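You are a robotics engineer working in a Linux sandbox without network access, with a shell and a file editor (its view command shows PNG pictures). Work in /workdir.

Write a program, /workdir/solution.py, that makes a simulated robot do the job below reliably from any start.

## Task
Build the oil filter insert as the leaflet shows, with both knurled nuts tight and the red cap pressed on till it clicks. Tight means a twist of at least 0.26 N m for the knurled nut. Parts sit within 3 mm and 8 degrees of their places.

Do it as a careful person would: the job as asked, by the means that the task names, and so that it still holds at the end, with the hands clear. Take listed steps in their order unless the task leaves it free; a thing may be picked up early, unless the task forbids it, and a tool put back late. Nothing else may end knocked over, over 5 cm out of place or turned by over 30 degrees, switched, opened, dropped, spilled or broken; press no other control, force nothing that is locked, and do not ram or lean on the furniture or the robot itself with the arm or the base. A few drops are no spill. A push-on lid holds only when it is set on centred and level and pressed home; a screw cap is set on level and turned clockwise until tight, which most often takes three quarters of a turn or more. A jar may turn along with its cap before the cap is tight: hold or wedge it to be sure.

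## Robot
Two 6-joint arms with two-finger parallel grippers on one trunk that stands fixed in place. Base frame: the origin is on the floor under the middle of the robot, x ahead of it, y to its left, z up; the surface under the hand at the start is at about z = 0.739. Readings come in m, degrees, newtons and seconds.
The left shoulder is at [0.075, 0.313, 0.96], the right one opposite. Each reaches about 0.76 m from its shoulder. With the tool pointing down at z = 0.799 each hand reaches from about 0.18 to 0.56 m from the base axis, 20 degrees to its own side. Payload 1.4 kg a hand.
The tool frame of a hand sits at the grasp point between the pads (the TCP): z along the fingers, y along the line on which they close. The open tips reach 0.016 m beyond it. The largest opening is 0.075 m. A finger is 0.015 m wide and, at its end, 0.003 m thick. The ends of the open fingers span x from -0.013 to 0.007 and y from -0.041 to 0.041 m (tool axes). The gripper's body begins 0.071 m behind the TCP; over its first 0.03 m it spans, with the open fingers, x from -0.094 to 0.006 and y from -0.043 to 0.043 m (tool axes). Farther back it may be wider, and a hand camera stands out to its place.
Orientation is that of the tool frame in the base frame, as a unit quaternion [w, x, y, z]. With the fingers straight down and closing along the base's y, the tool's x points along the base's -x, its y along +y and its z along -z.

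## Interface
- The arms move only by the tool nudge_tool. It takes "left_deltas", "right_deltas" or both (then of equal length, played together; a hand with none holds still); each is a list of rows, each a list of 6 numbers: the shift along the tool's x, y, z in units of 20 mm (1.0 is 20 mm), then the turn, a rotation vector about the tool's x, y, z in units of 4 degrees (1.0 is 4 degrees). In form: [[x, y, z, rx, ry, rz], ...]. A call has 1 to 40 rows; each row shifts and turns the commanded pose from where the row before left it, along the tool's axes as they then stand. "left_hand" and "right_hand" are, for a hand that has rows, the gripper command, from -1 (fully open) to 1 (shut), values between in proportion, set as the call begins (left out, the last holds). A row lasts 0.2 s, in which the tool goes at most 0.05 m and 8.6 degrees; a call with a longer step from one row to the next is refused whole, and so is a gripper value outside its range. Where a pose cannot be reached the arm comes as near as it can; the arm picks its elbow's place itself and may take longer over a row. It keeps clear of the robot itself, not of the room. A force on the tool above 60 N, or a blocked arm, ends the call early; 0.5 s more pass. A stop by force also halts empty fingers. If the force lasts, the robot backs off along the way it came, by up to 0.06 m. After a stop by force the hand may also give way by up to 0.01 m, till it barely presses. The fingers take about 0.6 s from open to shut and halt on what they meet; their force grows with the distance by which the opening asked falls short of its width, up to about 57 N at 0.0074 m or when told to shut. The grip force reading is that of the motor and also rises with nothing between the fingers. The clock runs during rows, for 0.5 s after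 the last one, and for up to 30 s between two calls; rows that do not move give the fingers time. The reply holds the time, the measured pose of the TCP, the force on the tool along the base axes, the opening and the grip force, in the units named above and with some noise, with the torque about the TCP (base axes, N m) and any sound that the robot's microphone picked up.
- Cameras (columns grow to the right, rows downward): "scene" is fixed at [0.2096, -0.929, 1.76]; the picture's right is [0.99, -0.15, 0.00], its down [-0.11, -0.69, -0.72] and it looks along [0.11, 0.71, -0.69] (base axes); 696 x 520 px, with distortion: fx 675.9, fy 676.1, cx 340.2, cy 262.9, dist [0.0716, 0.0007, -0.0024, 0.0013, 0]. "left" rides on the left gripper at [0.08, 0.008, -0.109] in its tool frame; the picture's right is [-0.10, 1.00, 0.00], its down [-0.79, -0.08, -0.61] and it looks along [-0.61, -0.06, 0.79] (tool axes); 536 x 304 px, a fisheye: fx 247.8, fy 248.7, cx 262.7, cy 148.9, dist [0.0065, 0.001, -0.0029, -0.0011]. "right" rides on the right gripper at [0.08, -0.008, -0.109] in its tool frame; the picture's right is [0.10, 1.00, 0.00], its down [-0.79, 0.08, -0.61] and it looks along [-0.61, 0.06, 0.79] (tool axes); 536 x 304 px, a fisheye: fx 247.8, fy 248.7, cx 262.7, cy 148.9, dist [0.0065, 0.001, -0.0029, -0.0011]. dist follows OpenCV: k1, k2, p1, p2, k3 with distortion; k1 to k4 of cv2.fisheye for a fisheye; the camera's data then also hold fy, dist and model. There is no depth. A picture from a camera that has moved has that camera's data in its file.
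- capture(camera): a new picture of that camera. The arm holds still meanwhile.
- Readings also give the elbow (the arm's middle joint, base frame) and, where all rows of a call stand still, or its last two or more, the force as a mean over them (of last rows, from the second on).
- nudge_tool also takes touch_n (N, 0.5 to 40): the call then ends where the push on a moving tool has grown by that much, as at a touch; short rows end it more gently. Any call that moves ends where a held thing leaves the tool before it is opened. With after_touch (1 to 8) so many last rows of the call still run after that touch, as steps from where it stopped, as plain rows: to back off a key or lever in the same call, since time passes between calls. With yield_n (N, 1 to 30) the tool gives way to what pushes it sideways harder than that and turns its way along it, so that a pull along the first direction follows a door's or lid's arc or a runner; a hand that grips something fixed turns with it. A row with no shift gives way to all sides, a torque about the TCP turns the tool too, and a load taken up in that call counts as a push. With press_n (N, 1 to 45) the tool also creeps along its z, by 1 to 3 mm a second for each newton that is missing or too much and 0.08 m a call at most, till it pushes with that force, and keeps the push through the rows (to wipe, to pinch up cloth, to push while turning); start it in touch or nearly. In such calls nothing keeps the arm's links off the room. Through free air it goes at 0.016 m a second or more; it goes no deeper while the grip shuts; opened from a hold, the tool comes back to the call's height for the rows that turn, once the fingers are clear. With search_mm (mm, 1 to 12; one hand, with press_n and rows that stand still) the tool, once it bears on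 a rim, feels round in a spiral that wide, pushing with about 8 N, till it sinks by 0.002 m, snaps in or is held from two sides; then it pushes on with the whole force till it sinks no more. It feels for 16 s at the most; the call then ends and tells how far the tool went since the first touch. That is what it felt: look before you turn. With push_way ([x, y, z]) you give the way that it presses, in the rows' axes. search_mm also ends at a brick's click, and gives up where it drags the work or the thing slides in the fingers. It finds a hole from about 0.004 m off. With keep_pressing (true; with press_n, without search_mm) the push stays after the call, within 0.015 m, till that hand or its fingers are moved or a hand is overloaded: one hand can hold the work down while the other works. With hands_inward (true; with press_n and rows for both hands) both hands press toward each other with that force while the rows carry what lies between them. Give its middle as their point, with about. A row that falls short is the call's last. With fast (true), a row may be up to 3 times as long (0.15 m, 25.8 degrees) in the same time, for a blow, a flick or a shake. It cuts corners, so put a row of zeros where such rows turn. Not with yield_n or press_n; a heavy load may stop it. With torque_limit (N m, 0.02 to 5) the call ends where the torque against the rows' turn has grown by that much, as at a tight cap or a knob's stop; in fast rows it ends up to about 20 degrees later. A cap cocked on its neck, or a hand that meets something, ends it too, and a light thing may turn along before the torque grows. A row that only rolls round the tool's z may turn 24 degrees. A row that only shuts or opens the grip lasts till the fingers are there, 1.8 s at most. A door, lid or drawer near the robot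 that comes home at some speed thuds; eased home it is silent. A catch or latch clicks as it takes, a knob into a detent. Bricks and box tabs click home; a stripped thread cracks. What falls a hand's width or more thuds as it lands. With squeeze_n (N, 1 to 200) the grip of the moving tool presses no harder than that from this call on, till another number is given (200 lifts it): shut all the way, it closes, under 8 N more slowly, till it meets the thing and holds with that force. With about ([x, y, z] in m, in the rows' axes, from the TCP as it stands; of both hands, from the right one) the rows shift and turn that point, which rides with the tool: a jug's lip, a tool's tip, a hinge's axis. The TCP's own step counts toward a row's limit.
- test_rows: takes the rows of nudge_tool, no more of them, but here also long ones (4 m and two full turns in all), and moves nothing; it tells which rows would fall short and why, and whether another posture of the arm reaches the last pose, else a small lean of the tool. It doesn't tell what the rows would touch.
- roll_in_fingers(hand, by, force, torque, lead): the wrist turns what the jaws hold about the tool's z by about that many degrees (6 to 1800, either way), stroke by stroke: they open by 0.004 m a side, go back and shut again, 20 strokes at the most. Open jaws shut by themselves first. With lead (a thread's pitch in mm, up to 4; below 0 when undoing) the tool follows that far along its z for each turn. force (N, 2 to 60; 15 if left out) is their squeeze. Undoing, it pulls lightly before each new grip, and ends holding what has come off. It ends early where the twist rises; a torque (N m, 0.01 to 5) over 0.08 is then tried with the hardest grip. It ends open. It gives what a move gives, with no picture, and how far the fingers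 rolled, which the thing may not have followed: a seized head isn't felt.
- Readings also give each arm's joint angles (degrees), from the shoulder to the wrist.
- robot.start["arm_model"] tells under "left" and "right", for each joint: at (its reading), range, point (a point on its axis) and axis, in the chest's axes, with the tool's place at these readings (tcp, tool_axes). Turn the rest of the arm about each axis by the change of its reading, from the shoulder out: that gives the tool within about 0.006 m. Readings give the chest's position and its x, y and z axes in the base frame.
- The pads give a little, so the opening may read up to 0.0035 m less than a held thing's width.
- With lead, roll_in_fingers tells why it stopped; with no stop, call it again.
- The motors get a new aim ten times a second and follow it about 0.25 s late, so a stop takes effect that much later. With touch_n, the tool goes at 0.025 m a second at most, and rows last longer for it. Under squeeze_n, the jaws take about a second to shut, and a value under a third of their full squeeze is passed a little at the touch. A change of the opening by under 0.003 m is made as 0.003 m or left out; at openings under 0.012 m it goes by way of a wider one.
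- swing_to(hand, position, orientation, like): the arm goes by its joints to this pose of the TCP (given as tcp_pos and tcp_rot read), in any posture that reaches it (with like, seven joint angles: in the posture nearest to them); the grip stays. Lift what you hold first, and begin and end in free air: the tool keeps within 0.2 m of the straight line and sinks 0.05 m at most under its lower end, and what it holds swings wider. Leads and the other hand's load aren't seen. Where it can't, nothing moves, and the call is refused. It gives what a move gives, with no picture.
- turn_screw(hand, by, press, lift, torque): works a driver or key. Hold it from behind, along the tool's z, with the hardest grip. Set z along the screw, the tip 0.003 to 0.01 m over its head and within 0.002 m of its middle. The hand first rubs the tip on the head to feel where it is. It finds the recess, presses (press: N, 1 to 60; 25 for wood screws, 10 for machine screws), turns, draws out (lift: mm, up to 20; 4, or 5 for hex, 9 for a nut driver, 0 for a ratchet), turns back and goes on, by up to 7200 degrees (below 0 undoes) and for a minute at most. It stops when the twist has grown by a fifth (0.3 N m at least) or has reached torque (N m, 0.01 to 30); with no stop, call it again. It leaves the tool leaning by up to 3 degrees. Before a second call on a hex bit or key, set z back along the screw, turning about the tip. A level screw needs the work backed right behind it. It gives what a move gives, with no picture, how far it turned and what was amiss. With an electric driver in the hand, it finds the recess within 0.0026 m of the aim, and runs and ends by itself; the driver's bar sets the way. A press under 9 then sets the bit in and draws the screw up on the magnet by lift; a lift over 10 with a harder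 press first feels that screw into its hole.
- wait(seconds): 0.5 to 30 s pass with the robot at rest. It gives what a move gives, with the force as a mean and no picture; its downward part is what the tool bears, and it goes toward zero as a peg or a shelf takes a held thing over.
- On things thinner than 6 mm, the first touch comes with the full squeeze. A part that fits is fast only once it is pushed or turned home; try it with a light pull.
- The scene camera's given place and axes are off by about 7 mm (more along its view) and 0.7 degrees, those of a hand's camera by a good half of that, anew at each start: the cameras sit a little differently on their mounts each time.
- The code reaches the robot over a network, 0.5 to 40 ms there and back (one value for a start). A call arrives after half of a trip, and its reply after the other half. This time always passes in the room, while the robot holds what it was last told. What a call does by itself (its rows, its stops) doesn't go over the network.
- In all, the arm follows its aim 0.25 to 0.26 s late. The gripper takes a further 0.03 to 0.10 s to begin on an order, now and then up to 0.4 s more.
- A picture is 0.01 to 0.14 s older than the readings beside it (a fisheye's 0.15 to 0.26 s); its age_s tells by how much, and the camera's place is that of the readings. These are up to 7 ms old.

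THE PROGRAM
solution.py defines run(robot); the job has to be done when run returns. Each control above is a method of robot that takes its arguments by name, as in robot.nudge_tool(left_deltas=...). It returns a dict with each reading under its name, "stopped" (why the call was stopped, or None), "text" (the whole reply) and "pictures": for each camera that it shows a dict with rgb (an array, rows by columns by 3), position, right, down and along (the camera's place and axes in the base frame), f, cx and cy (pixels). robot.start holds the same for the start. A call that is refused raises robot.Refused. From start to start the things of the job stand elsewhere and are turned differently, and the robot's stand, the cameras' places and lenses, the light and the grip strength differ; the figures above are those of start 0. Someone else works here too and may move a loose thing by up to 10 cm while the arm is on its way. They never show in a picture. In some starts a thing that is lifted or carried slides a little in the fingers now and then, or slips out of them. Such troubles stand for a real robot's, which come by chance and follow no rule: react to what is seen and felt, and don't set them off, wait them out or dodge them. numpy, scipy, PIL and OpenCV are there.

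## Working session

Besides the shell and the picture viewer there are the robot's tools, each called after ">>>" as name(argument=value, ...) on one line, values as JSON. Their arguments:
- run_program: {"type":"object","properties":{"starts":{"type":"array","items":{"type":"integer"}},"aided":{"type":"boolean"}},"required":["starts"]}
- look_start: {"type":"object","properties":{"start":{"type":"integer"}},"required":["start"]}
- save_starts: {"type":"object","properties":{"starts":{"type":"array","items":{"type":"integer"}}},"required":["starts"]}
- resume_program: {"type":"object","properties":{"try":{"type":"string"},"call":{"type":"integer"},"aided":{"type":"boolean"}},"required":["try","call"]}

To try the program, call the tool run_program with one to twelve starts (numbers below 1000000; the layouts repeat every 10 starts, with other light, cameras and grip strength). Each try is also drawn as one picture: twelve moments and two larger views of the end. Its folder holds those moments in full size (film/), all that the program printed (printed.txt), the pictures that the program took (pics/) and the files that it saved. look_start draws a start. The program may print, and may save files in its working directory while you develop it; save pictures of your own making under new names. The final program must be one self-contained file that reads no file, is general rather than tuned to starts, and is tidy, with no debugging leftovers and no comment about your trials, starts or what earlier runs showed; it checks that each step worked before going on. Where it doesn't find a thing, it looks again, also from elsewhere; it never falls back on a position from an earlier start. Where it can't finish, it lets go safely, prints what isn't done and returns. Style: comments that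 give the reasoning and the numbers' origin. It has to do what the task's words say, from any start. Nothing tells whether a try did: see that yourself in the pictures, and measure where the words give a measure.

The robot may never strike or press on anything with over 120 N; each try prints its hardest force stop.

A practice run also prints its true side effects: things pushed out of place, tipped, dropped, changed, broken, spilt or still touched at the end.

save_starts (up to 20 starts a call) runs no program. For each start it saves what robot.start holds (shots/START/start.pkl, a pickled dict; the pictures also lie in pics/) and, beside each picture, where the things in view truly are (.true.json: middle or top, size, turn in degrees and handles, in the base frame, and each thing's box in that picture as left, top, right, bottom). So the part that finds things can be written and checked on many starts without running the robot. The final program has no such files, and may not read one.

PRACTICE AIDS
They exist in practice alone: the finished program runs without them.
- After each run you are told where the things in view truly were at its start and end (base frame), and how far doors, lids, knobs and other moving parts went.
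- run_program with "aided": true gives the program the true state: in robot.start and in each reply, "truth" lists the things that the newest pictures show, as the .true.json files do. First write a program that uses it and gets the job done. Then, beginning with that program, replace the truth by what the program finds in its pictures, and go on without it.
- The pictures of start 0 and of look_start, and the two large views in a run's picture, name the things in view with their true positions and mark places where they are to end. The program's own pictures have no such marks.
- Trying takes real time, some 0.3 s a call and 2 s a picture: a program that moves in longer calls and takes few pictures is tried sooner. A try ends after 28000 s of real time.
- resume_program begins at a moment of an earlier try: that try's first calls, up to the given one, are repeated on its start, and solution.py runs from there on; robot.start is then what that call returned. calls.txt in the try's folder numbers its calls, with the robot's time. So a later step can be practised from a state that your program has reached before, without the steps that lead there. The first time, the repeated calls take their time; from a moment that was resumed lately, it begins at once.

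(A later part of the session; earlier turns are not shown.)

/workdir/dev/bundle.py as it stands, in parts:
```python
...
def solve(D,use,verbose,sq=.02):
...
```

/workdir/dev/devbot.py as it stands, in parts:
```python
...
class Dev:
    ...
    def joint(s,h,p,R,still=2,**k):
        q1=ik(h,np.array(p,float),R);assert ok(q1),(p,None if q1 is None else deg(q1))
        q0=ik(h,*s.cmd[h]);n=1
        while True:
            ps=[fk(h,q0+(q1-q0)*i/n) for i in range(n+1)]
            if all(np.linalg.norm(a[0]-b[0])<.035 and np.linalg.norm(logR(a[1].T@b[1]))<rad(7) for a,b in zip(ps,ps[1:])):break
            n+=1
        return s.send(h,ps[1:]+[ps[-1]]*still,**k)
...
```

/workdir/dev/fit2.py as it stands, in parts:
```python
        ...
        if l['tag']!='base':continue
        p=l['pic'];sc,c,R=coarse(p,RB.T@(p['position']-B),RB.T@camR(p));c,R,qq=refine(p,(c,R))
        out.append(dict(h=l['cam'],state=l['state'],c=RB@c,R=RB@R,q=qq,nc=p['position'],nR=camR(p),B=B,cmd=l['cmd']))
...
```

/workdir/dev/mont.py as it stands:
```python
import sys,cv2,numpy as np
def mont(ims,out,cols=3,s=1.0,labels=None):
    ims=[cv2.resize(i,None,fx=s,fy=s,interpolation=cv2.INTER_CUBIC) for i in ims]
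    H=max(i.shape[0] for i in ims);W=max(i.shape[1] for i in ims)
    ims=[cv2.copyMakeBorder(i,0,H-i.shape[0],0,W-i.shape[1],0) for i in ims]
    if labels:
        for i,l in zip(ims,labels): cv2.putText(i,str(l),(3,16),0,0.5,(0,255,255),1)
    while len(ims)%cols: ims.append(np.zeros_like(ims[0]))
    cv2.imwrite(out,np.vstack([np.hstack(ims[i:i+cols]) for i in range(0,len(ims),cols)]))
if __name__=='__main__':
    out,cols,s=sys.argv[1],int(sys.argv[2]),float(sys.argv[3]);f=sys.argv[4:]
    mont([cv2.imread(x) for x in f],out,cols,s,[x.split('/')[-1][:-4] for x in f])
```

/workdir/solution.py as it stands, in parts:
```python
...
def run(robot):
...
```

View /workdir/tmp/a.png

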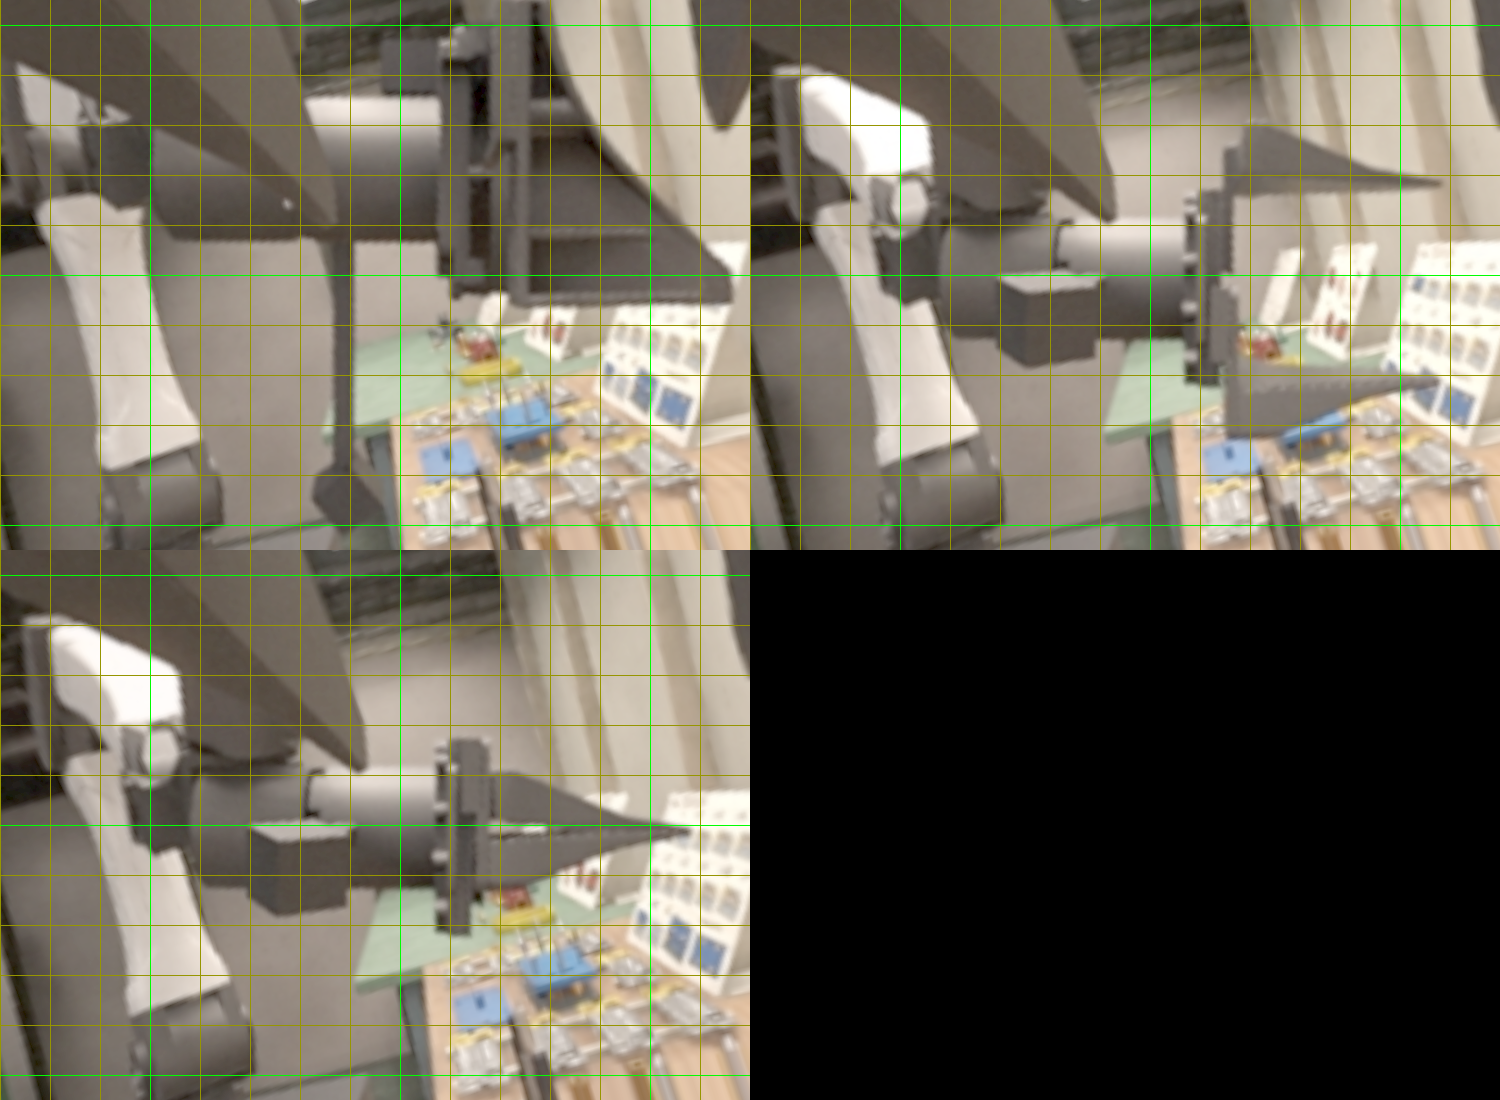

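```bash
cd /workdir
mkdir -p src; cat > src/a_basics.py <<'E'
"""Builds the oil filter insert: bush, shaft, 8 candles, 2 tubes, top plate, 2 nuts, gear, cap.

The arms' readings are several degrees off, so each arm first calibrates itself on the drilled
base, which is bolted to the bench. All later work is done in the base's frame, here "the world":
origin on the bench under the middle of the base, y along the line of the two tie rods, z up.
Parts are found and measured by laying their known outlines on the edges in the pictures.
The base is too far off for a hand that points straight down, so every grasp leans; a small
planner chooses the hand, its lean and its heading for reach and clearance.
Lengths are in metres and angles in radians, unless a name or a comment says otherwise.
"""
import itertools

import cv2
import numpy as np
from scipy.ndimage import gaussian_filter1d, maximum_filter
from scipy.spatial import ConvexHull
from scipy.spatial.transform import Rotation

MM = 1e-3
DEG = np.pi / 180
EX, EY, EZ = np.eye(3)
norm = np.linalg.norm


class Trouble(Exception):
    """A step did not work out."""


# ---------------------------------------------------------------- geometry
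# A pose is a 4 x 4 matrix; most helpers also take stacks of them.

def unit(v):
    return v / (norm(v, axis=-1, keepdims=True) + 1e-12)


def turn(axis, angle):
    """Rotation matrices about coordinate axis 0, 1 or 2."""
    angle = np.asarray(angle, float)
    i, j = (axis + 1) % 3, (axis + 2) % 3
    R = np.zeros(angle.shape + (3, 3))
    R[..., axis, axis] = 1
    R[..., i, i] = R[..., j, j] = np.cos(angle)
    R[..., j, i] = np.sin(angle)
    R[..., i, j] = -np.sin(angle)
    return R


def rot_exp(v):
    return cv2.Rodrigues(np.array(v, float))[0]


def rot_log(R):
    return Rotation.from_matrix(R).as_rotvec()


def pose(p=(0, 0, 0), R=np.eye(3)):
    p, R = np.asarray(p, float), np.asarray(R, float)
    T = np.zeros(np.broadcast_shapes(p.shape[:-1], R.shape[:-2]) + (4, 4))
    T[..., :3, :3], T[..., :3, 3], T[..., 3, 3] = R, p, 1
    return T


def inv(T):
    R = np.swapaxes(T[..., :3, :3], -1, -2)
    return pose(-(R @ T[..., :3, 3:])[..., 0], R)


def apply(T, P):
    """Points P (n x 3) carried by each pose of T."""
    return np.asarray(P, float) @ np.swapaxes(T[..., :3, :3], -1, -2) + T[..., None, :3, 3]


def point(T, p):
    return T[..., :3, :3] @ np.asarray(p, float) + T[..., :3, 3]


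def shifted(T, d):
    return pose(T[..., :3, 3] + d, T[..., :3, :3])


def moved(T, d):
    """T shifted by d[:3] and turned about its own origin by the rotation vector d[3:]."""
    return pose(T[:3, 3] + d[:3], rot_exp(d[3:]) @ T[:3, :3])


def offset(A, B):
    """The d for which moved(B, d) is A."""
    return np.r_[A[:3, 3] - B[:3, 3], rot_log(A[:3, :3] @ B[:3, :3].T)]


def upright(p, yaw=0.0):
    return pose(p, turn(2, yaw))


def yaw_of(T):
    return np.arctan2(T[..., 1, 0], T[..., 0, 0])


def lean_of(T):
    return np.arccos(np.clip(T[..., 2, 2], -1, 1))


def wrap(angle, period=2 * np.pi):
    return (angle + period / 2) % period - period / 2


def ring(radius, count, z=0.0, phase=0.0):
    a = phase + np.arange(count) * 2 * np.pi / count
    return np.c_[radius * np.cos(a), radius * np.sin(a), np.full(count, z)]


def grid(*axes):
    return np.stack(np.meshgrid(*axes, indexing="ij"), -1).reshape(-1, len(axes))


def attitude(heading, lean):
    """Tool axes with a level closing line and the fingers leaning from down toward heading."""
    return turn(2, heading) @ turn(1, np.pi - np.asarray(lean))


# ---------------------------------------------------------------- arm kinematics
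# Link lengths and joint ranges are those of robot.start["arm_model"], with the right arm's
# signs. Poses here are relative to the point where the first axis meets the shoulder's level.

SHOULDER, UPPER_ARM, WRIST = 0.02, 0.264, 0.074
FOREARM, TOOL = np.array([-0.06, 0, 0.245]), np.array([0.044, 0, 0.1663])
JOINT_LOW = np.array([-148, -88, 2, -88, 2, -118]) * DEG
JOINT_HIGH = np.array([148, 118, 175, 88, 178, 118]) * DEG
STRETCHED = 22 * DEG  # the elbow is straight at 14 degrees; keep away from that


def chain(q):
    """The tool's pose, and a point on each joint's axis and its direction."""
    R1 = turn(2, q[..., 0])
    R2 = R1 @ turn(1, q[..., 1])
    R3 = R2 @ turn(1, q[..., 2])
    R4 = R3 @ turn(1, q[..., 3])
    R = R4 @ turn(0, q[..., 4] - np.pi / 2) @ turn(2, q[..., 5])
    shoulder = R1[..., 0] * SHOULDER
    elbow = shoulder + R2[..., 2] * UPPER_ARM
    wrist = elbow + R3 @ FOREARM
    hub = wrist + R4[..., 2] * WRIST
    points = np.stack([0 * hub, shoulder, elbow, wrist, hub, hub], -2)
    axes = np.stack([R1[..., 2], R1[..., 1], R1[..., 1], R1[..., 1], R4[..., 0], R[..., 2]], -2)
    return pose(hub + R @ TOOL, R), points, axes


def joints_for(T):
    """Joint angles with the elbow up; a pose out of reach gives a straight elbow."""
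    hub = T[..., :3, 3] - T[..., :3, :3] @ TOOL
    q1 = np.arctan2(hub[..., 1], hub[..., 0])
    M = turn(2, -q1) @ T[..., :3, :3]
    pitch = np.arctan2(M[..., 0, 2], M[..., 2, 2]) % (2 * np.pi)
    q5 = np.arccos(np.clip(M[..., 1, 2], -1, 1))
    N = turn(0, np.pi / 2 - q5) @ turn(1, -pitch) @ M
    x = np.hypot(hub[..., 0], hub[..., 1]) - SHOULDER - WRIST * np.sin(pitch)
    z = hub[..., 2] - WRIST * np.cos(pitch)
    a, b = UPPER_ARM, norm(FOREARM)
    bend = np.arccos(np.clip((x * x + z * z - a * a - b * b) / (2 * a * b), -1, 1))
    q2 = np.arctan2(x, z) - np.arctan2(b * np.sin(bend), a + b * np.cos(bend))
    q3 = bend + np.arctan2(-FOREARM[0], FOREARM[2])
    return np.stack([q1, q2, q3, pitch - q2 - q3, q5, np.arctan2(N[..., 1, 0], N[..., 0, 0])], -1)


def joint_room(q):
    """How far the joint that is nearest to its end still is from it."""
    room = np.minimum(q - JOINT_LOW, JOINT_HIGH - q).min(-1)
    return np.minimum(room, (q[..., 2] - STRETCHED) / 3)


def motion_per_joint(points, axes, at):
    """6 x 6: shift of the point at, and turn, for a unit turn of each joint."""
    return np.c_[np.cross(axes, at - points), axes].T


def sag_levers(q):
    """For the three pitch joints: how far out from each the weight behind it hangs."""
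    T, points, axes = chain(q)
    weight = points[..., 4, :] + 0.06 * T[..., :3, 2]
    levers = np.cross(axes[..., 1:4, :], weight[..., None, :] - points[..., 1:4, :])
    return -levers[..., 2]

E
cat > src/b_vision.py <<'E'

# ---------------------------------------------------------------- pictures

def sample(image, uv):
    """Bilinear reading of an image at any array of pixel positions."""
    flat = uv.reshape(-1, 2).astype(np.float32)
    rows = np.zeros((-(-max(len(flat), 1) // 512) * 512, 2), np.float32)
    rows[:len(flat)] = flat
    out = cv2.remap(image, rows.reshape(-1, 512, 2), None, cv2.INTER_LINEAR,
                    borderMode=cv2.BORDER_REPLICATE)
    return out.reshape((-1,) + image.shape[2:])[:len(flat)].reshape(uv.shape[:-1] + image.shape[2:])


def given_pose(picture):
    U, _, V = np.linalg.svd(np.array([picture["right"], picture["down"], picture["along"]]).T)
    return pose(picture["position"], U @ V)


class View:
    """A picture with its camera's pose T, and the convex pieces of the hand that block it."""

    def __init__(self, picture, T, blockers=()):
        self.T, self.blockers = T, blockers
        self.fisheye = picture["model"] == "fisheye"
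        self.focus = np.array([picture["f"], picture["fy"]])
        self.middle = np.array([picture["cx"], picture["cy"]])
        self.dist = np.array(picture["dist"])
        # Blur spreads light, not grey values: only in linear light does an edge stay in place.
        self.light = (np.asarray(picture["rgb"], np.float32) / 255) ** np.float32(2.2)
        self.size = np.array(self.light.shape[1::-1])
        self._slopes = None

    @property
    def eye(self):
        return self.T[:3, 3]

    def pixels(self, P):
        X = (P - self.eye) @ self.T[:3, :3]
        k = self.dist
        if self.fisheye:
            r = np.hypot(X[..., 0], X[..., 1]) + 1e-12
            t = np.arctan2(r, X[..., 2])
            s = np.minimum(t * t, 2.0)
            xy = X[..., :2] * (t * (1 + s * (k[0] + s * (k[1] + s * (k[2] + s * k[3])))) / r)[..., None]
        else:
            x, y = np.moveaxis(X[..., :2] / np.maximum(X[..., 2:], 1e-3), -1, 0)
            s = np.minimum(x * x + y * y, 1.0)
            grow = 1 + s * (k[0] + s * (k[1] + s * k[4]))
            xy = np.stack([x * grow + 2 * k[2] * x * y + k[3] * (s + 2 * x * x),
                           y * grow + k[2] * (s + 2 * y * y) + 2 * k[3] * x * y], -1)
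        return xy * self.focus + self.middle

    def pixel_rates(self, P):
        """Pixels of the points, and how they move per metre (n x 2 x 3)."""
        uv = self.pixels(P)
        return uv, np.stack([(self.pixels(P + 1e-5 * e) - uv) * 1e5 for e in np.eye(3)], -1)

    def framed(self, uv, border=2.0):
        inside = ((uv > border) & (uv < self.size - 1 - border)).all(-1)
        if self.fisheye:  # its corners are black
            inside &= norm(uv - self.size / 2, axis=-1) < self.size[0] / 2 - border
        return inside

    def slopes(self):
        """Relative change of each colour per pixel, across and down (rows x columns x 3 x 2)."""
        if self._slopes is None:
            soft = cv2.GaussianBlur(self.light, (0, 0), 0.8)
            level = cv2.GaussianBlur(self.light, (0, 0), 1.5) + DARKNESS
            self._slopes = [cv2.Sobel(soft, -1, *d, scale=1 / 8) / level for d in ((1, 0), (0, 1))]
        return self._slopes

    def sees(self, P, columns=()):
        """Which points are in the picture and not behind the hand or one of the columns."""
        free = self.framed(self.pixels(P))
        way = self.eye - P
        for planes in self.blockers:
            planes = planes @ inv(self.T)
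            start, rate = P @ planes[:, :3].T + planes[:, 3], way @ planes[:, :3].T
            cut = -start / np.where(abs(rate) < 1e-9, 1e-9, rate)
            enter = np.where(rate <= -1e-9, cut, 0).max(1, initial=0)
            free &= enter >= np.where(rate > -1e-9, cut, 1).min(1, initial=1)
        if len(columns):
            free &= ~pierces(P, way, np.asarray(columns)).any(1)
        return free


DARKNESS = 0.012  # linear light below which a picture is mostly grain


def pierces(P, way, columns):
    """Whether the stretch from P to P + way runs through each column (foot, axis, height, radius)."""
    foot, axis, height, radius = columns[:, :3], columns[:, 3:6], columns[:, 6], columns[:, 7]
    rel = P[:, None] - foot
    z, dz = (rel * axis).sum(-1), way @ axis.T
    dz = np.where(abs(dz) < 1e-9, 1e-9, dz)
    a = (way * way).sum(-1)[:, None] - dz * dz + 1e-12
    b = (rel * way[:, None]).sum(-1) - z * dz
    square = b * b - a * ((rel * rel).sum(-1) - z * z - radius ** 2)
    root = np.sqrt(np.maximum(square, 0))
    enter = np.maximum(np.maximum((-b - root) / a, np.minimum(-z / dz, (height - z) / dz)), 0)
    leave = np.minimum(np.minimum((-b + root) / a, np.maximum(-z / dz, (height - z) / dz)), 1)
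    return (square > 0) & (enter < leave)


# An outline is an array with a row for each point on an edge: its place (3), the edge's
# direction (3), the direction out of the thing (3), and whether it is brighter outside (1),
# darker (-1) or may be either (0).

def circle_edge(radius, z, centre=(0, 0), brighter=0, pitch=2 * MM):
    out = ring(1.0, int(np.clip(2 * np.pi * radius / pitch, 12, 90)))
    return np.c_[out * radius + [*centre, z], np.cross(EZ, out), out, np.full(len(out), brighter)]


def line_edge(a, b, out, brighter=0, pitch=2.5 * MM):
    a, b = np.asarray(a, float), np.asarray(b, float)
    count = int(np.clip(norm(b - a) / pitch, 2, 30))
    t = (np.arange(count)[:, None] + 0.5) / count
    return np.c_[a + t * (b - a), np.tile(np.r_[unit(b - a), out, brighter], (count, 1))]


def carried(T, outline):
    R = T[:3, :3].T
    return np.c_[apply(T, outline[:, :3]), outline[:, 3:6] @ R, outline[:, 6:9] @ R, outline[:, 9]]


def across(view, outline):
    """Pixels of an outline, its outward normals in the picture, and the pixels' rates."""
    uv, rates = view.pixel_rates(outline[:, :3])
    along = unit((rates @ outline[:, 3:6, None])[..., 0])
    normal = np.c_[-along[:, 1], along[:, 0]]
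    outward = ((rates @ outline[:, 6:9, None])[..., 0] * normal).sum(1)
    return uv, normal * np.where(outward < 0, -1, 1)[:, None], rates


def find_edges(view, outline, window):
    """How many pixels outside of each outline point the picture's edge lies, how surely (0 to 1),
    and how many pixels the point moves that way per metre."""
    uv, normal, rates = across(view, outline)
    steps = np.arange(-window - 3, window + 3.01, 0.5)
    line = uv[:, None] + normal[:, None] * steps[:, None]
    beside = (normal[:, ::-1] * [1, -1])[:, None] * 0.8
    profile = sum(sample(view.light, line + k * beside) for k in (-1, 0, 1)) / 3
    level = profile.mean(1, keepdims=True)
    level = (level + level.mean(2, keepdims=True)) / 2 + DARKNESS
    slope = 2 * gaussian_filter1d(profile / level, 1.5, axis=1, order=1)
    size = np.sqrt((slope ** 2).mean(2))
    peak = (size[:, 1:-1] > size[:, :-2]) & (size[:, 1:-1] >= size[:, 2:])
    peak &= (slope.mean(2)[:, 1:-1] * outline[:, 9:] >= 0) & (abs(steps[1:-1]) <= window)
    # A step of a tenth in brightness gives 0.04 a pixel, which is just above grain and wood figure.
    sure = size[:, 1:-1] ** 2 / (size[:, 1:-1] ** 2 + 0.05 ** 2) * peak
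    best = (sure * size[:, 1:-1] ** 0.5 * np.exp(-(steps[1:-1] / window) ** 2)).argmax(1)
    row = np.arange(len(uv))
    a, b, c = (size[row, best + k] for k in range(3))
    found = steps[best + 1] + 0.25 * np.clip((a - c) / np.minimum(a - 2 * b + c, -1e-9), -2, 2)
    return found, sure[row, best], (normal[:, :, None] * rates).sum(1)


def edge_strength(view, uv, normal, brighter):
    """0 to 1: how clear an edge with this normal the picture has at each pixel position."""
    gx, gy = (sample(s, uv) for s in view.slopes())
    nx, ny = normal[..., :1].astype(np.float32), normal[..., 1:].astype(np.float32)
    slope, cross = gx * nx + gy * ny, gy * nx - gx * ny
    size = np.maximum((slope ** 2 - 2 * cross ** 2).mean(-1), 0)
    return size / (size + 0.07 ** 2) * (slope.mean(-1) * brighter >= 0) * view.framed(uv)


def best_shift(views, outline_of, T, shifts):
    """T moved by the one of the shifts at which its outline meets the most edges."""
    total, count = np.zeros(len(shifts)), 0
    for view in views:
        outline = outline_of(view, T)
        outline = outline[::len(outline) // 120 + 1]
        if len(outline):
            _, normal, _ = across(view, outline)
            uv = view.pixels(outline[:, :3] + shifts[:, None])
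            total += edge_strength(view, uv, normal, outline[:, 9]).sum(1)
            count += len(outline)
    return shifted(T, shifts[total.argmax()]), total.max() / max(count, 1)


class Fit:
    """Lays an outline on the edges in the views, starting at the pose start.

    outline_of(view, T) gives the visible outline; prior is the inverse covariance (6 x 6) of the
    pose about expected. Afterwards T is the pose, support the share of the outline that has an
    edge within a pixel, and H and g are the normal equations of the pictures alone at T.
    """
    PIXEL = 0.45  # neighbouring points err together, so this is about twice their scatter

    def __init__(self, views, outline_of, expected, prior, start=None, windows=(5, 3, 2, 1.5, 1.5)):
        self.T = expected if start is None else start
        self.H, self.g, self.support, self.count = np.zeros((6, 6)), np.zeros(6), 0.0, 0
        for window in windows:
            rows = []
            for view in views:
                outline = outline_of(view, self.T)
                if len(outline):
                    found, sure, rate = find_edges(view, outline, window)
                    rows.append(np.c_[found, sure, rate, np.cross(outline[:, :3] - self.T[:3, 3], rate)])
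            if not rows:
                return
            rows = np.vstack(rows)
            found, sure, J = rows[:, 0], rows[:, 1], rows[:, 2:]
            pull, step = prior @ offset(expected, self.T), np.zeros(6)
            for scale in np.linspace(0.8, 0.4, 5) * window:
                weight = sure / (1 + ((found - J @ step) / scale) ** 2) ** 2 / self.PIXEL ** 2
                self.H = J.T @ (J * weight[:, None])
                step = np.linalg.solve(self.H + prior, J.T @ (weight * found) + pull)
            self.T = moved(self.T, step)
            left = found - J @ step
            self.g = J.T @ (weight * left)
            self.count, self.support = len(left), float((sure * (abs(left) < 1)).mean())
        self.spread = np.sqrt(np.diag(np.linalg.inv(self.H + prior)))


def belief(shift, tilt, R=np.eye(3)):
    """Inverse covariance of a pose from its spreads along and about the axes R."""
    P = np.zeros((6, 6))
    P[:3, :3] = R / np.broadcast_to(shift, 3) ** 2 @ R.T
    P[3:, 3:] = R / np.broadcast_to(tilt, 3) ** 2 @ R.T
    return P


class Shape:
    """A thing that is round about its z axis, measured in mm from its lowest point.

    sections are (from z, to z, radius there, radius here), circles are (z, radius) of the rims and
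    colour borders that show, bores are (z, radius) of dark holes; more is any further outline.
    """

    def __init__(self, name, sections, circles=(), bores=(), more=(), sides=None):
        self.name = name
        self.sections = np.array(sections, float) * MM
        self.sides = self.sections if sides is None else self.sections[list(sides)]
        self.height, self.radius = self.sections[:, 1].max(), self.sections[:, 2:].max()
        edges = [circle_edge(r * MM, z * MM) for z, r in circles]
        edges += [circle_edge(r * MM, z * MM, brighter=1) for z, r in bores]
        self.edges = np.vstack(edges + list(more) + [np.zeros((0, 10))])

    def columns(self, T, grow=0.0):
        low, high, radius = self.sections[:, 0], self.sections[:, 1], self.sections[:, 2:]
        radius = radius.max(1) if grow >= 0 else radius.min(1)
        return np.c_[T[:3, 3] + np.outer(low - grow, T[:3, 2]), np.tile(T[:3, 2], (len(low), 1)),
                     high - low + 2 * grow, radius + grow]

    def outline(self, view, T, others=()):
        """The edges that show in the view with the thing at T among other columns."""
        eye = point(inv(T), view.eye)
        far, bearing = np.hypot(eye[0], eye[1]) + 1e-9, np.arctan2(eye[1], eye[0])
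        edges = [self.edges]
        for low, high, r0, r1 in self.sides:
            grazing = (r0 + (eye[2] - low) * (r1 - r0) / (high - low)) / far
            for side in (-1, 1) if abs(grazing) < 0.9 else ():
                out = turn(2, bearing + side * np.arccos(grazing))[:, 0]
                edges.append(line_edge(out * r0 + EZ * low, out * r1 + EZ * high, out))
        outline = carried(T, np.vstack(edges))
        hiding = np.vstack([self.columns(T, -0.15 * MM), np.reshape(others, (-1, 8))])
        return outline[view.sees(outline[:, :3], hiding)]

E
cat > src/c_parts.py <<'E'

# ---------------------------------------------------------------- the kit
DISC_TOP = 40 * MM
PITCH_RADIUS = 60 * MM
STATIONS = ring(PITCH_RADIUS, 10, phase=np.pi / 2)[:, :2]
ROD_PLACES, SOCKETS = STATIONS[[0, 5]], STATIONS[[1, 2, 3, 4, 6, 7, 8, 9]]
BASE = Shape("base", [(6, 40, 78, 78)], circles=[(40, 78)], bores=[(40, 12.3)], sides=[],
             more=[circle_edge(8.3 * MM, DISC_TOP, s, 1) for s in SOCKETS])
ROD = Shape("rod", [(0, 120, 4, 4)])
E
cat > src/d_hand.py <<'E'

# ---------------------------------------------------------------- the hand
# Tool frame, mm. The spans are those of the robot's description; the fingers' taper, the
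# camera's stalk and the motor were measured in pictures of one hand taken by the other.

OPEN = 75 * MM
FINGER = np.array([  # corners of one finger: x, thickness from the pad outward, z
    [7, 0, 16], [-3, 0, 16], [7, 2, 16], [-3, 2, 16], [7, 6, -14], [7, 23, -56], [7, 23, -71],
    [7, 3, -71], [-90, 3, -71], [-90, 23, -71], [-90, 3, -60], [-90, 23, -60]]) * MM
BODY = grid([-94, 7], [-43, 43], [-71, -125]) * MM
FINGER_EDGES = np.array([  # the two edges of a finger that stand against the background
    [[7, 2.2, 12], [7, 5.6, -12]], [[7, 7.0, -17], [7, 14.5, -38]], [[-8, 0, 9], [-55, 1.5, -40]]]) * MM


def hand_blockers(width, camera):
    """Fingers and body as convex pieces (rows of plane equations) in the camera's frame."""
    pieces = [(FINGER + EY * width / 2) * [1, side, 1] for side in (-1, 1)] + [BODY]
    planes = [ConvexHull(apply(inv(camera), corners)).equations for corners in pieces]
    return [np.unique(p.round(6), axis=0) - [0, 0, 0, 0.5 * MM] for p in planes]


def finger_outline(width):
    edges = []
    for side in (-1, 1):
        for (a, b), out in zip(FINGER_EDGES, (1, 1, -1)):
            a, b = ((p + EY * width / 2) * [1, side, 1] for p in (a, b))
            edges.append(line_edge(a, b, EY * side * out, 1, 1.5 * MM))
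    return np.vstack(edges)

E
cat > dev/build.sh <<'E'
#!/bin/bash
# usage: build.sh [dev main]
cd /workdir; cat src/*.py > dev/lib.py; cp dev/lib.py solution.py
[ -n "$1" ] && cat dev/$1 >> solution.py
python3 -m py_compile solution.py && wc -l solution.py
E
chmod +x dev/build.sh; dev/build.sh
cat > dev/fing.py <<'E'
import os;os.environ['OMP_NUM_THREADS']='1'
import lib
from lib import *
import pickle
from mont import mont
np.set_printoptions(precision=2,suppress=True,linewidth=200)
def readT(d,h):
    q=d[h+'_tcp_rot'];return pose(d[h+'_tcp_pos'],Rotation.from_quat([*q[1:],q[0]]).as_matrix())
V=[]
for s in range(20):
    d=pickle.load(open(f'../shots/{s}/start.pkl','rb'))
    for h in('left','right'):
        p=d['pictures'][h];V.append((h,View(p,inv(readT(d,h))@given_pose(p)),d[h+'_width']))
for h in('left','right'):
    Ts=np.array([v.T for hh,v,w in V if hh==h]);print(h,Ts[:,:3,3].mean(0)*1e3,Ts[:,:3,3].std(0)*1e3,np.round(Rotation.from_matrix(Ts[:,:3,:3]).mean().as_rotvec(),4).tolist())
sh=grid(np.arange(-14,15,1.),np.arange(-14,15,1.),np.arange(-12,13,3.))*MM
st={}
for it in range(6):
    A=np.zeros((6,6));b=np.zeros(6);res=[];D=[]
    for i,(h,v,w) in enumerate(V):
        o=lambda view,T:carried(T,finger_outline(w))
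        if it==0: st[i]=best_shift([v],o,np.eye(4),sh@v.T[:3,:3].T)[0]
        C=shifted(np.eye(4),v.eye)
        f=Fit([v],lambda view,T:o(view,T@inv(C)),C,belief(5*MM,.4*DEG),start=st[i]@C);st[i]=f.T@inv(C)
        ol=o(v,st[i]);fo,su,rate=find_edges(v,ol,2.5);fo[su<.5]=np.nan;res.append(fo/abs(rate[:,1])*1e3);D.append(np.r_[offset(f.T,C)*[1e3,1e3,1e3,57,57,57],f.support])
    m=np.nanmedian(res,0);m=(m[:len(m)//2]+m[len(m)//2:])/2;a=0
    for k,(e,out) in enumerate(zip(lib.FINGER_EDGES,(1,1,-1))):
        n=len(line_edge(e[0],e[1],EY,1,1.5*MM));t=(np.arange(n)+.5)/n;c=np.polyfit(t,m[a:a+n],1)
        if it==5: print(m[a:a+n])
        a+=n;e[0,1]+=out*c[1]*MM;e[1,1]+=out*(c[0]+c[1])*MM
    print(lib.FINGER_EDGES.ravel()*1e3,'mean',np.mean(D,0),'sd',np.std(D,0))
print(np.array(D)[:8],f.spread*1e3,np.sort(np.array(D)[:,6]))
E
cd dev; python3 fing.py
```

```text
479 solution.py
left [  80.06    8.41 -109.76] [0.14 0.15 0.18] [-0.4966, -0.5477, 1.6016]
right [  79.36   -7.58 -109.72] [0.26 0.17 0.38] [-0.5339, -0.4841, 1.4152]
[  7.     1.91  12.     7.     5.86 -12.     7.     6.63 -17.     7.    14.82 -38.    -8.    -0.55   9.   -55.     2.29 -40.  ] mean [ 1.81 -0.2   5.21  0.07 -1.16 -0.03  0.85] sd [3.84 2.22 4.4  0.28 0.19 0.27 0.04]
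[  7.     1.75  12.     7.     5.88 -12.     7.     6.61 -17.     7.    14.91 -38.    -8.    -0.57   9.   -55.     2.36 -40.  ] mean [ 1.41  0.18  4.95  0.12 -0.93  0.13  0.92] sd [3.78 2.09 4.34 0.32 0.22 0.37 0.03]
[  7.     1.62  12.     7.     5.88 -12.     7.     6.59 -17.     7.    14.98 -38.    -8.    -0.58   9.   -55.     2.41 -40.  ] mean [ 1.09  0.2   4.72  0.13 -0.73  0.13  0.91] sd [3.78 2.1  4.35 0.32 0.21 0.38 0.03]
[  7.     1.49  12.     7.     5.87 -12.     7.     6.58 -17.     7.    15.04 -38.    -8.    -0.59   9.   -55.     2.45 -40.  ] mean [ 0.82  0.2   4.52  0.13 -0.56  0.13  0.91] sd [3.79 2.1  4.35 0.32 0.21 0.39 0.03]
[  7.     1.36  12.     7.     5.88 -12.     7.     6.57 -17.     7.    15.09 -38.    -8.    -0.6    9.   -55.     2.49 -40.  ] mean [ 0.59  0.2   4.34  0.13 -0.41  0.13  0.91] sd [3.79 2.12 4.36 0.32 0.21 0.4  0.03]
[-0.93 -0.15  0.12  0.14  0.11  0.07  0.06  0.02  0.01 -0.03 -0.03 -0.07 -0.09 -0.1  -0.1  -0.13]
[ 0.04 -0.03 -0.02 -0.02 -0.02 -0.    0.01  0.02  0.03  0.02  0.02  0.04  0.04  0.02  0.05]
[-0.36 -0.29 -0.18 -0.09  0.02  0.09  0.13  0.18  0.14  0.14  0.09  0.12  0.11  0.1   0.07  0.09  0.04  0.04  0.01 -0.01 -0.03 -0.03 -0.05 -0.06 -0.07 -0.09 -0.1  -0.11 -0.13 -0.14]
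[  7.     1.22  12.     7.     5.89 -12.     7.     6.55 -17.     7.    15.13 -38.    -8.    -0.61   9.   -55.     2.52 -40.  ] mean [ 0.37  0.2   4.17  0.13 -0.27  0.13  0.91] sd [3.79 2.12 4.36 0.32 0.21 0.41 0.03]
[[ 2.7  -1.4   4.95  0.07 -0.31  0.72  0.92]
 [ 2.62 -2.42  1.63  0.24 -0.06 -0.19  0.96]
 [ 4.29  0.54  4.24  0.54 -0.03  0.29  0.88]
 [-2.14  0.71 13.1  -0.23  0.   -0.58  0.89]
 [ 4.09  2.03 -4.05  0.23 -0.44  0.43  0.93]
 [-7.54 -1.4  11.97  0.24 -0.2  -0.35  0.91]
 [ 2.12  1.25 -2.97  0.62 -0.59  0.73  0.95]
 [-1.38 -2.8   3.7  -0.1  -0.67 -0.07  0.92]] [0.27 0.56 0.31 2.15 2.87 3.51] [0.83 0.83 0.84 0.85 0.87 0.87 0.88 0.88 0.89 0.89 0.9  0.91 0.91 0.91 0.91 0.91 0.91 0.92 0.92 0.92 0.92 0.92 0.92 0.93 0.93 0.93 0.93 0.93 0.94 0.94 0.94 0.94 0.94 0.94 0.94 0.95 0.95 0.95 0.96
 0.97]
```

```bash
cd /workdir; ls -la . src dev runs
```

```text
.:
total 68
drwxr-xr-x 10 agent agent  4096 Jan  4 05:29 .
drwxr-xr-x 22 root  root   4096 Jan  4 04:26 ..
drwxr-xr-x  2 agent agent  4096 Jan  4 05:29 __pycache__
drwxr-xr-x  3 agent agent  4096 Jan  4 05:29 dev
drwxr-xr-x  2 agent agent  4096 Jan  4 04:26 pics
drwxr-xr-x  8 agent agent  4096 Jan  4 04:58 runs
drwxr-xr-x 22 agent agent  4096 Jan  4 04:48 shots
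-rw-r--r--  1 agent agent 20928 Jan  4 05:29 solution.py
drwxr-xr-x  2 agent agent  4096 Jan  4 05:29 src
drwxr-xr-x  3 agent agent  4096 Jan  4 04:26 start0
drwxr-xr-x  2 agent agent  4096 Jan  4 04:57 tmp

dev:
total 84
drwxr-xr-x  3 agent agent  4096 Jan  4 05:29 .
drwxr-xr-x 10 agent agent  4096 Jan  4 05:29 ..
drwxr-xr-x  2 agent agent  4096 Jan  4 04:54 __pycache__
-rwxr-xr-x  1 agent agent   203 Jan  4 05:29 build.sh
-rw-r--r--  1 agent agent  4029 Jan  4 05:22 bundle.py
-rw-r--r--  1 agent agent  2089 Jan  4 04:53 devbot.py
-rw-r--r--  1 agent agent  2660 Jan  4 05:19 errfit.py
-rw-r--r--  1 agent agent  1762 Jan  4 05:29 fing.py
-rw-r--r--  1 agent agent  4328 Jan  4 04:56 fit1.py
-rw-r--r--  1 agent agent   894 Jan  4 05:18 fit2.py
-rw-r--r--  1 agent agent  1776 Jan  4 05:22 fit3.py
-rw-r--r--  1 agent agent  3288 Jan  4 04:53 kin.py
-rw-r--r--  1 agent agent 20928 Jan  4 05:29 lib.py
-rw-r--r--  1 agent agent   732 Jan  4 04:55 mont.py
-rw-r--r--  1 agent agent  1934 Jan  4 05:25 t1.py

runs:
total 32
drwxr-xr-x  8 agent agent 4096 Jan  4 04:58 .
drwxr-xr-x 10 agent agent 4096 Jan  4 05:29 ..
drwxr-xr-x  3 agent agent 4096 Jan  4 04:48 002_start1
drwxr-xr-x  4 agent agent 4096 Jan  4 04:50 003_start0
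drwxr-xr-x  4 agent agent 4096 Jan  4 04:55 004_start0
drwxr-xr-x  4 agent agent 4096 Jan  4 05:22 005_start0
drwxr-xr-x  4 agent agent 4096 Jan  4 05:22 005_start1
drwxr-xr-x  4 agent agent 4096 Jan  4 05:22 005_start3

src:
total 40
drwxr-xr-x  2 agent agent  4096 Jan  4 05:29 .
drwxr-xr-x 10 agent agent  4096 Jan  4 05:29 ..
-rw-r--r--  1 agent agent  6318 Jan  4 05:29 a_basics.py
-rw-r--r--  1 agent agent 12693 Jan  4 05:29 b_vision.py
-rw-r--r--  1 agent agent   454 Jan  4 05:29 c_parts.py
-rw-r--r--  1 agent agent  1463 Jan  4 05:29 d_hand.py
```

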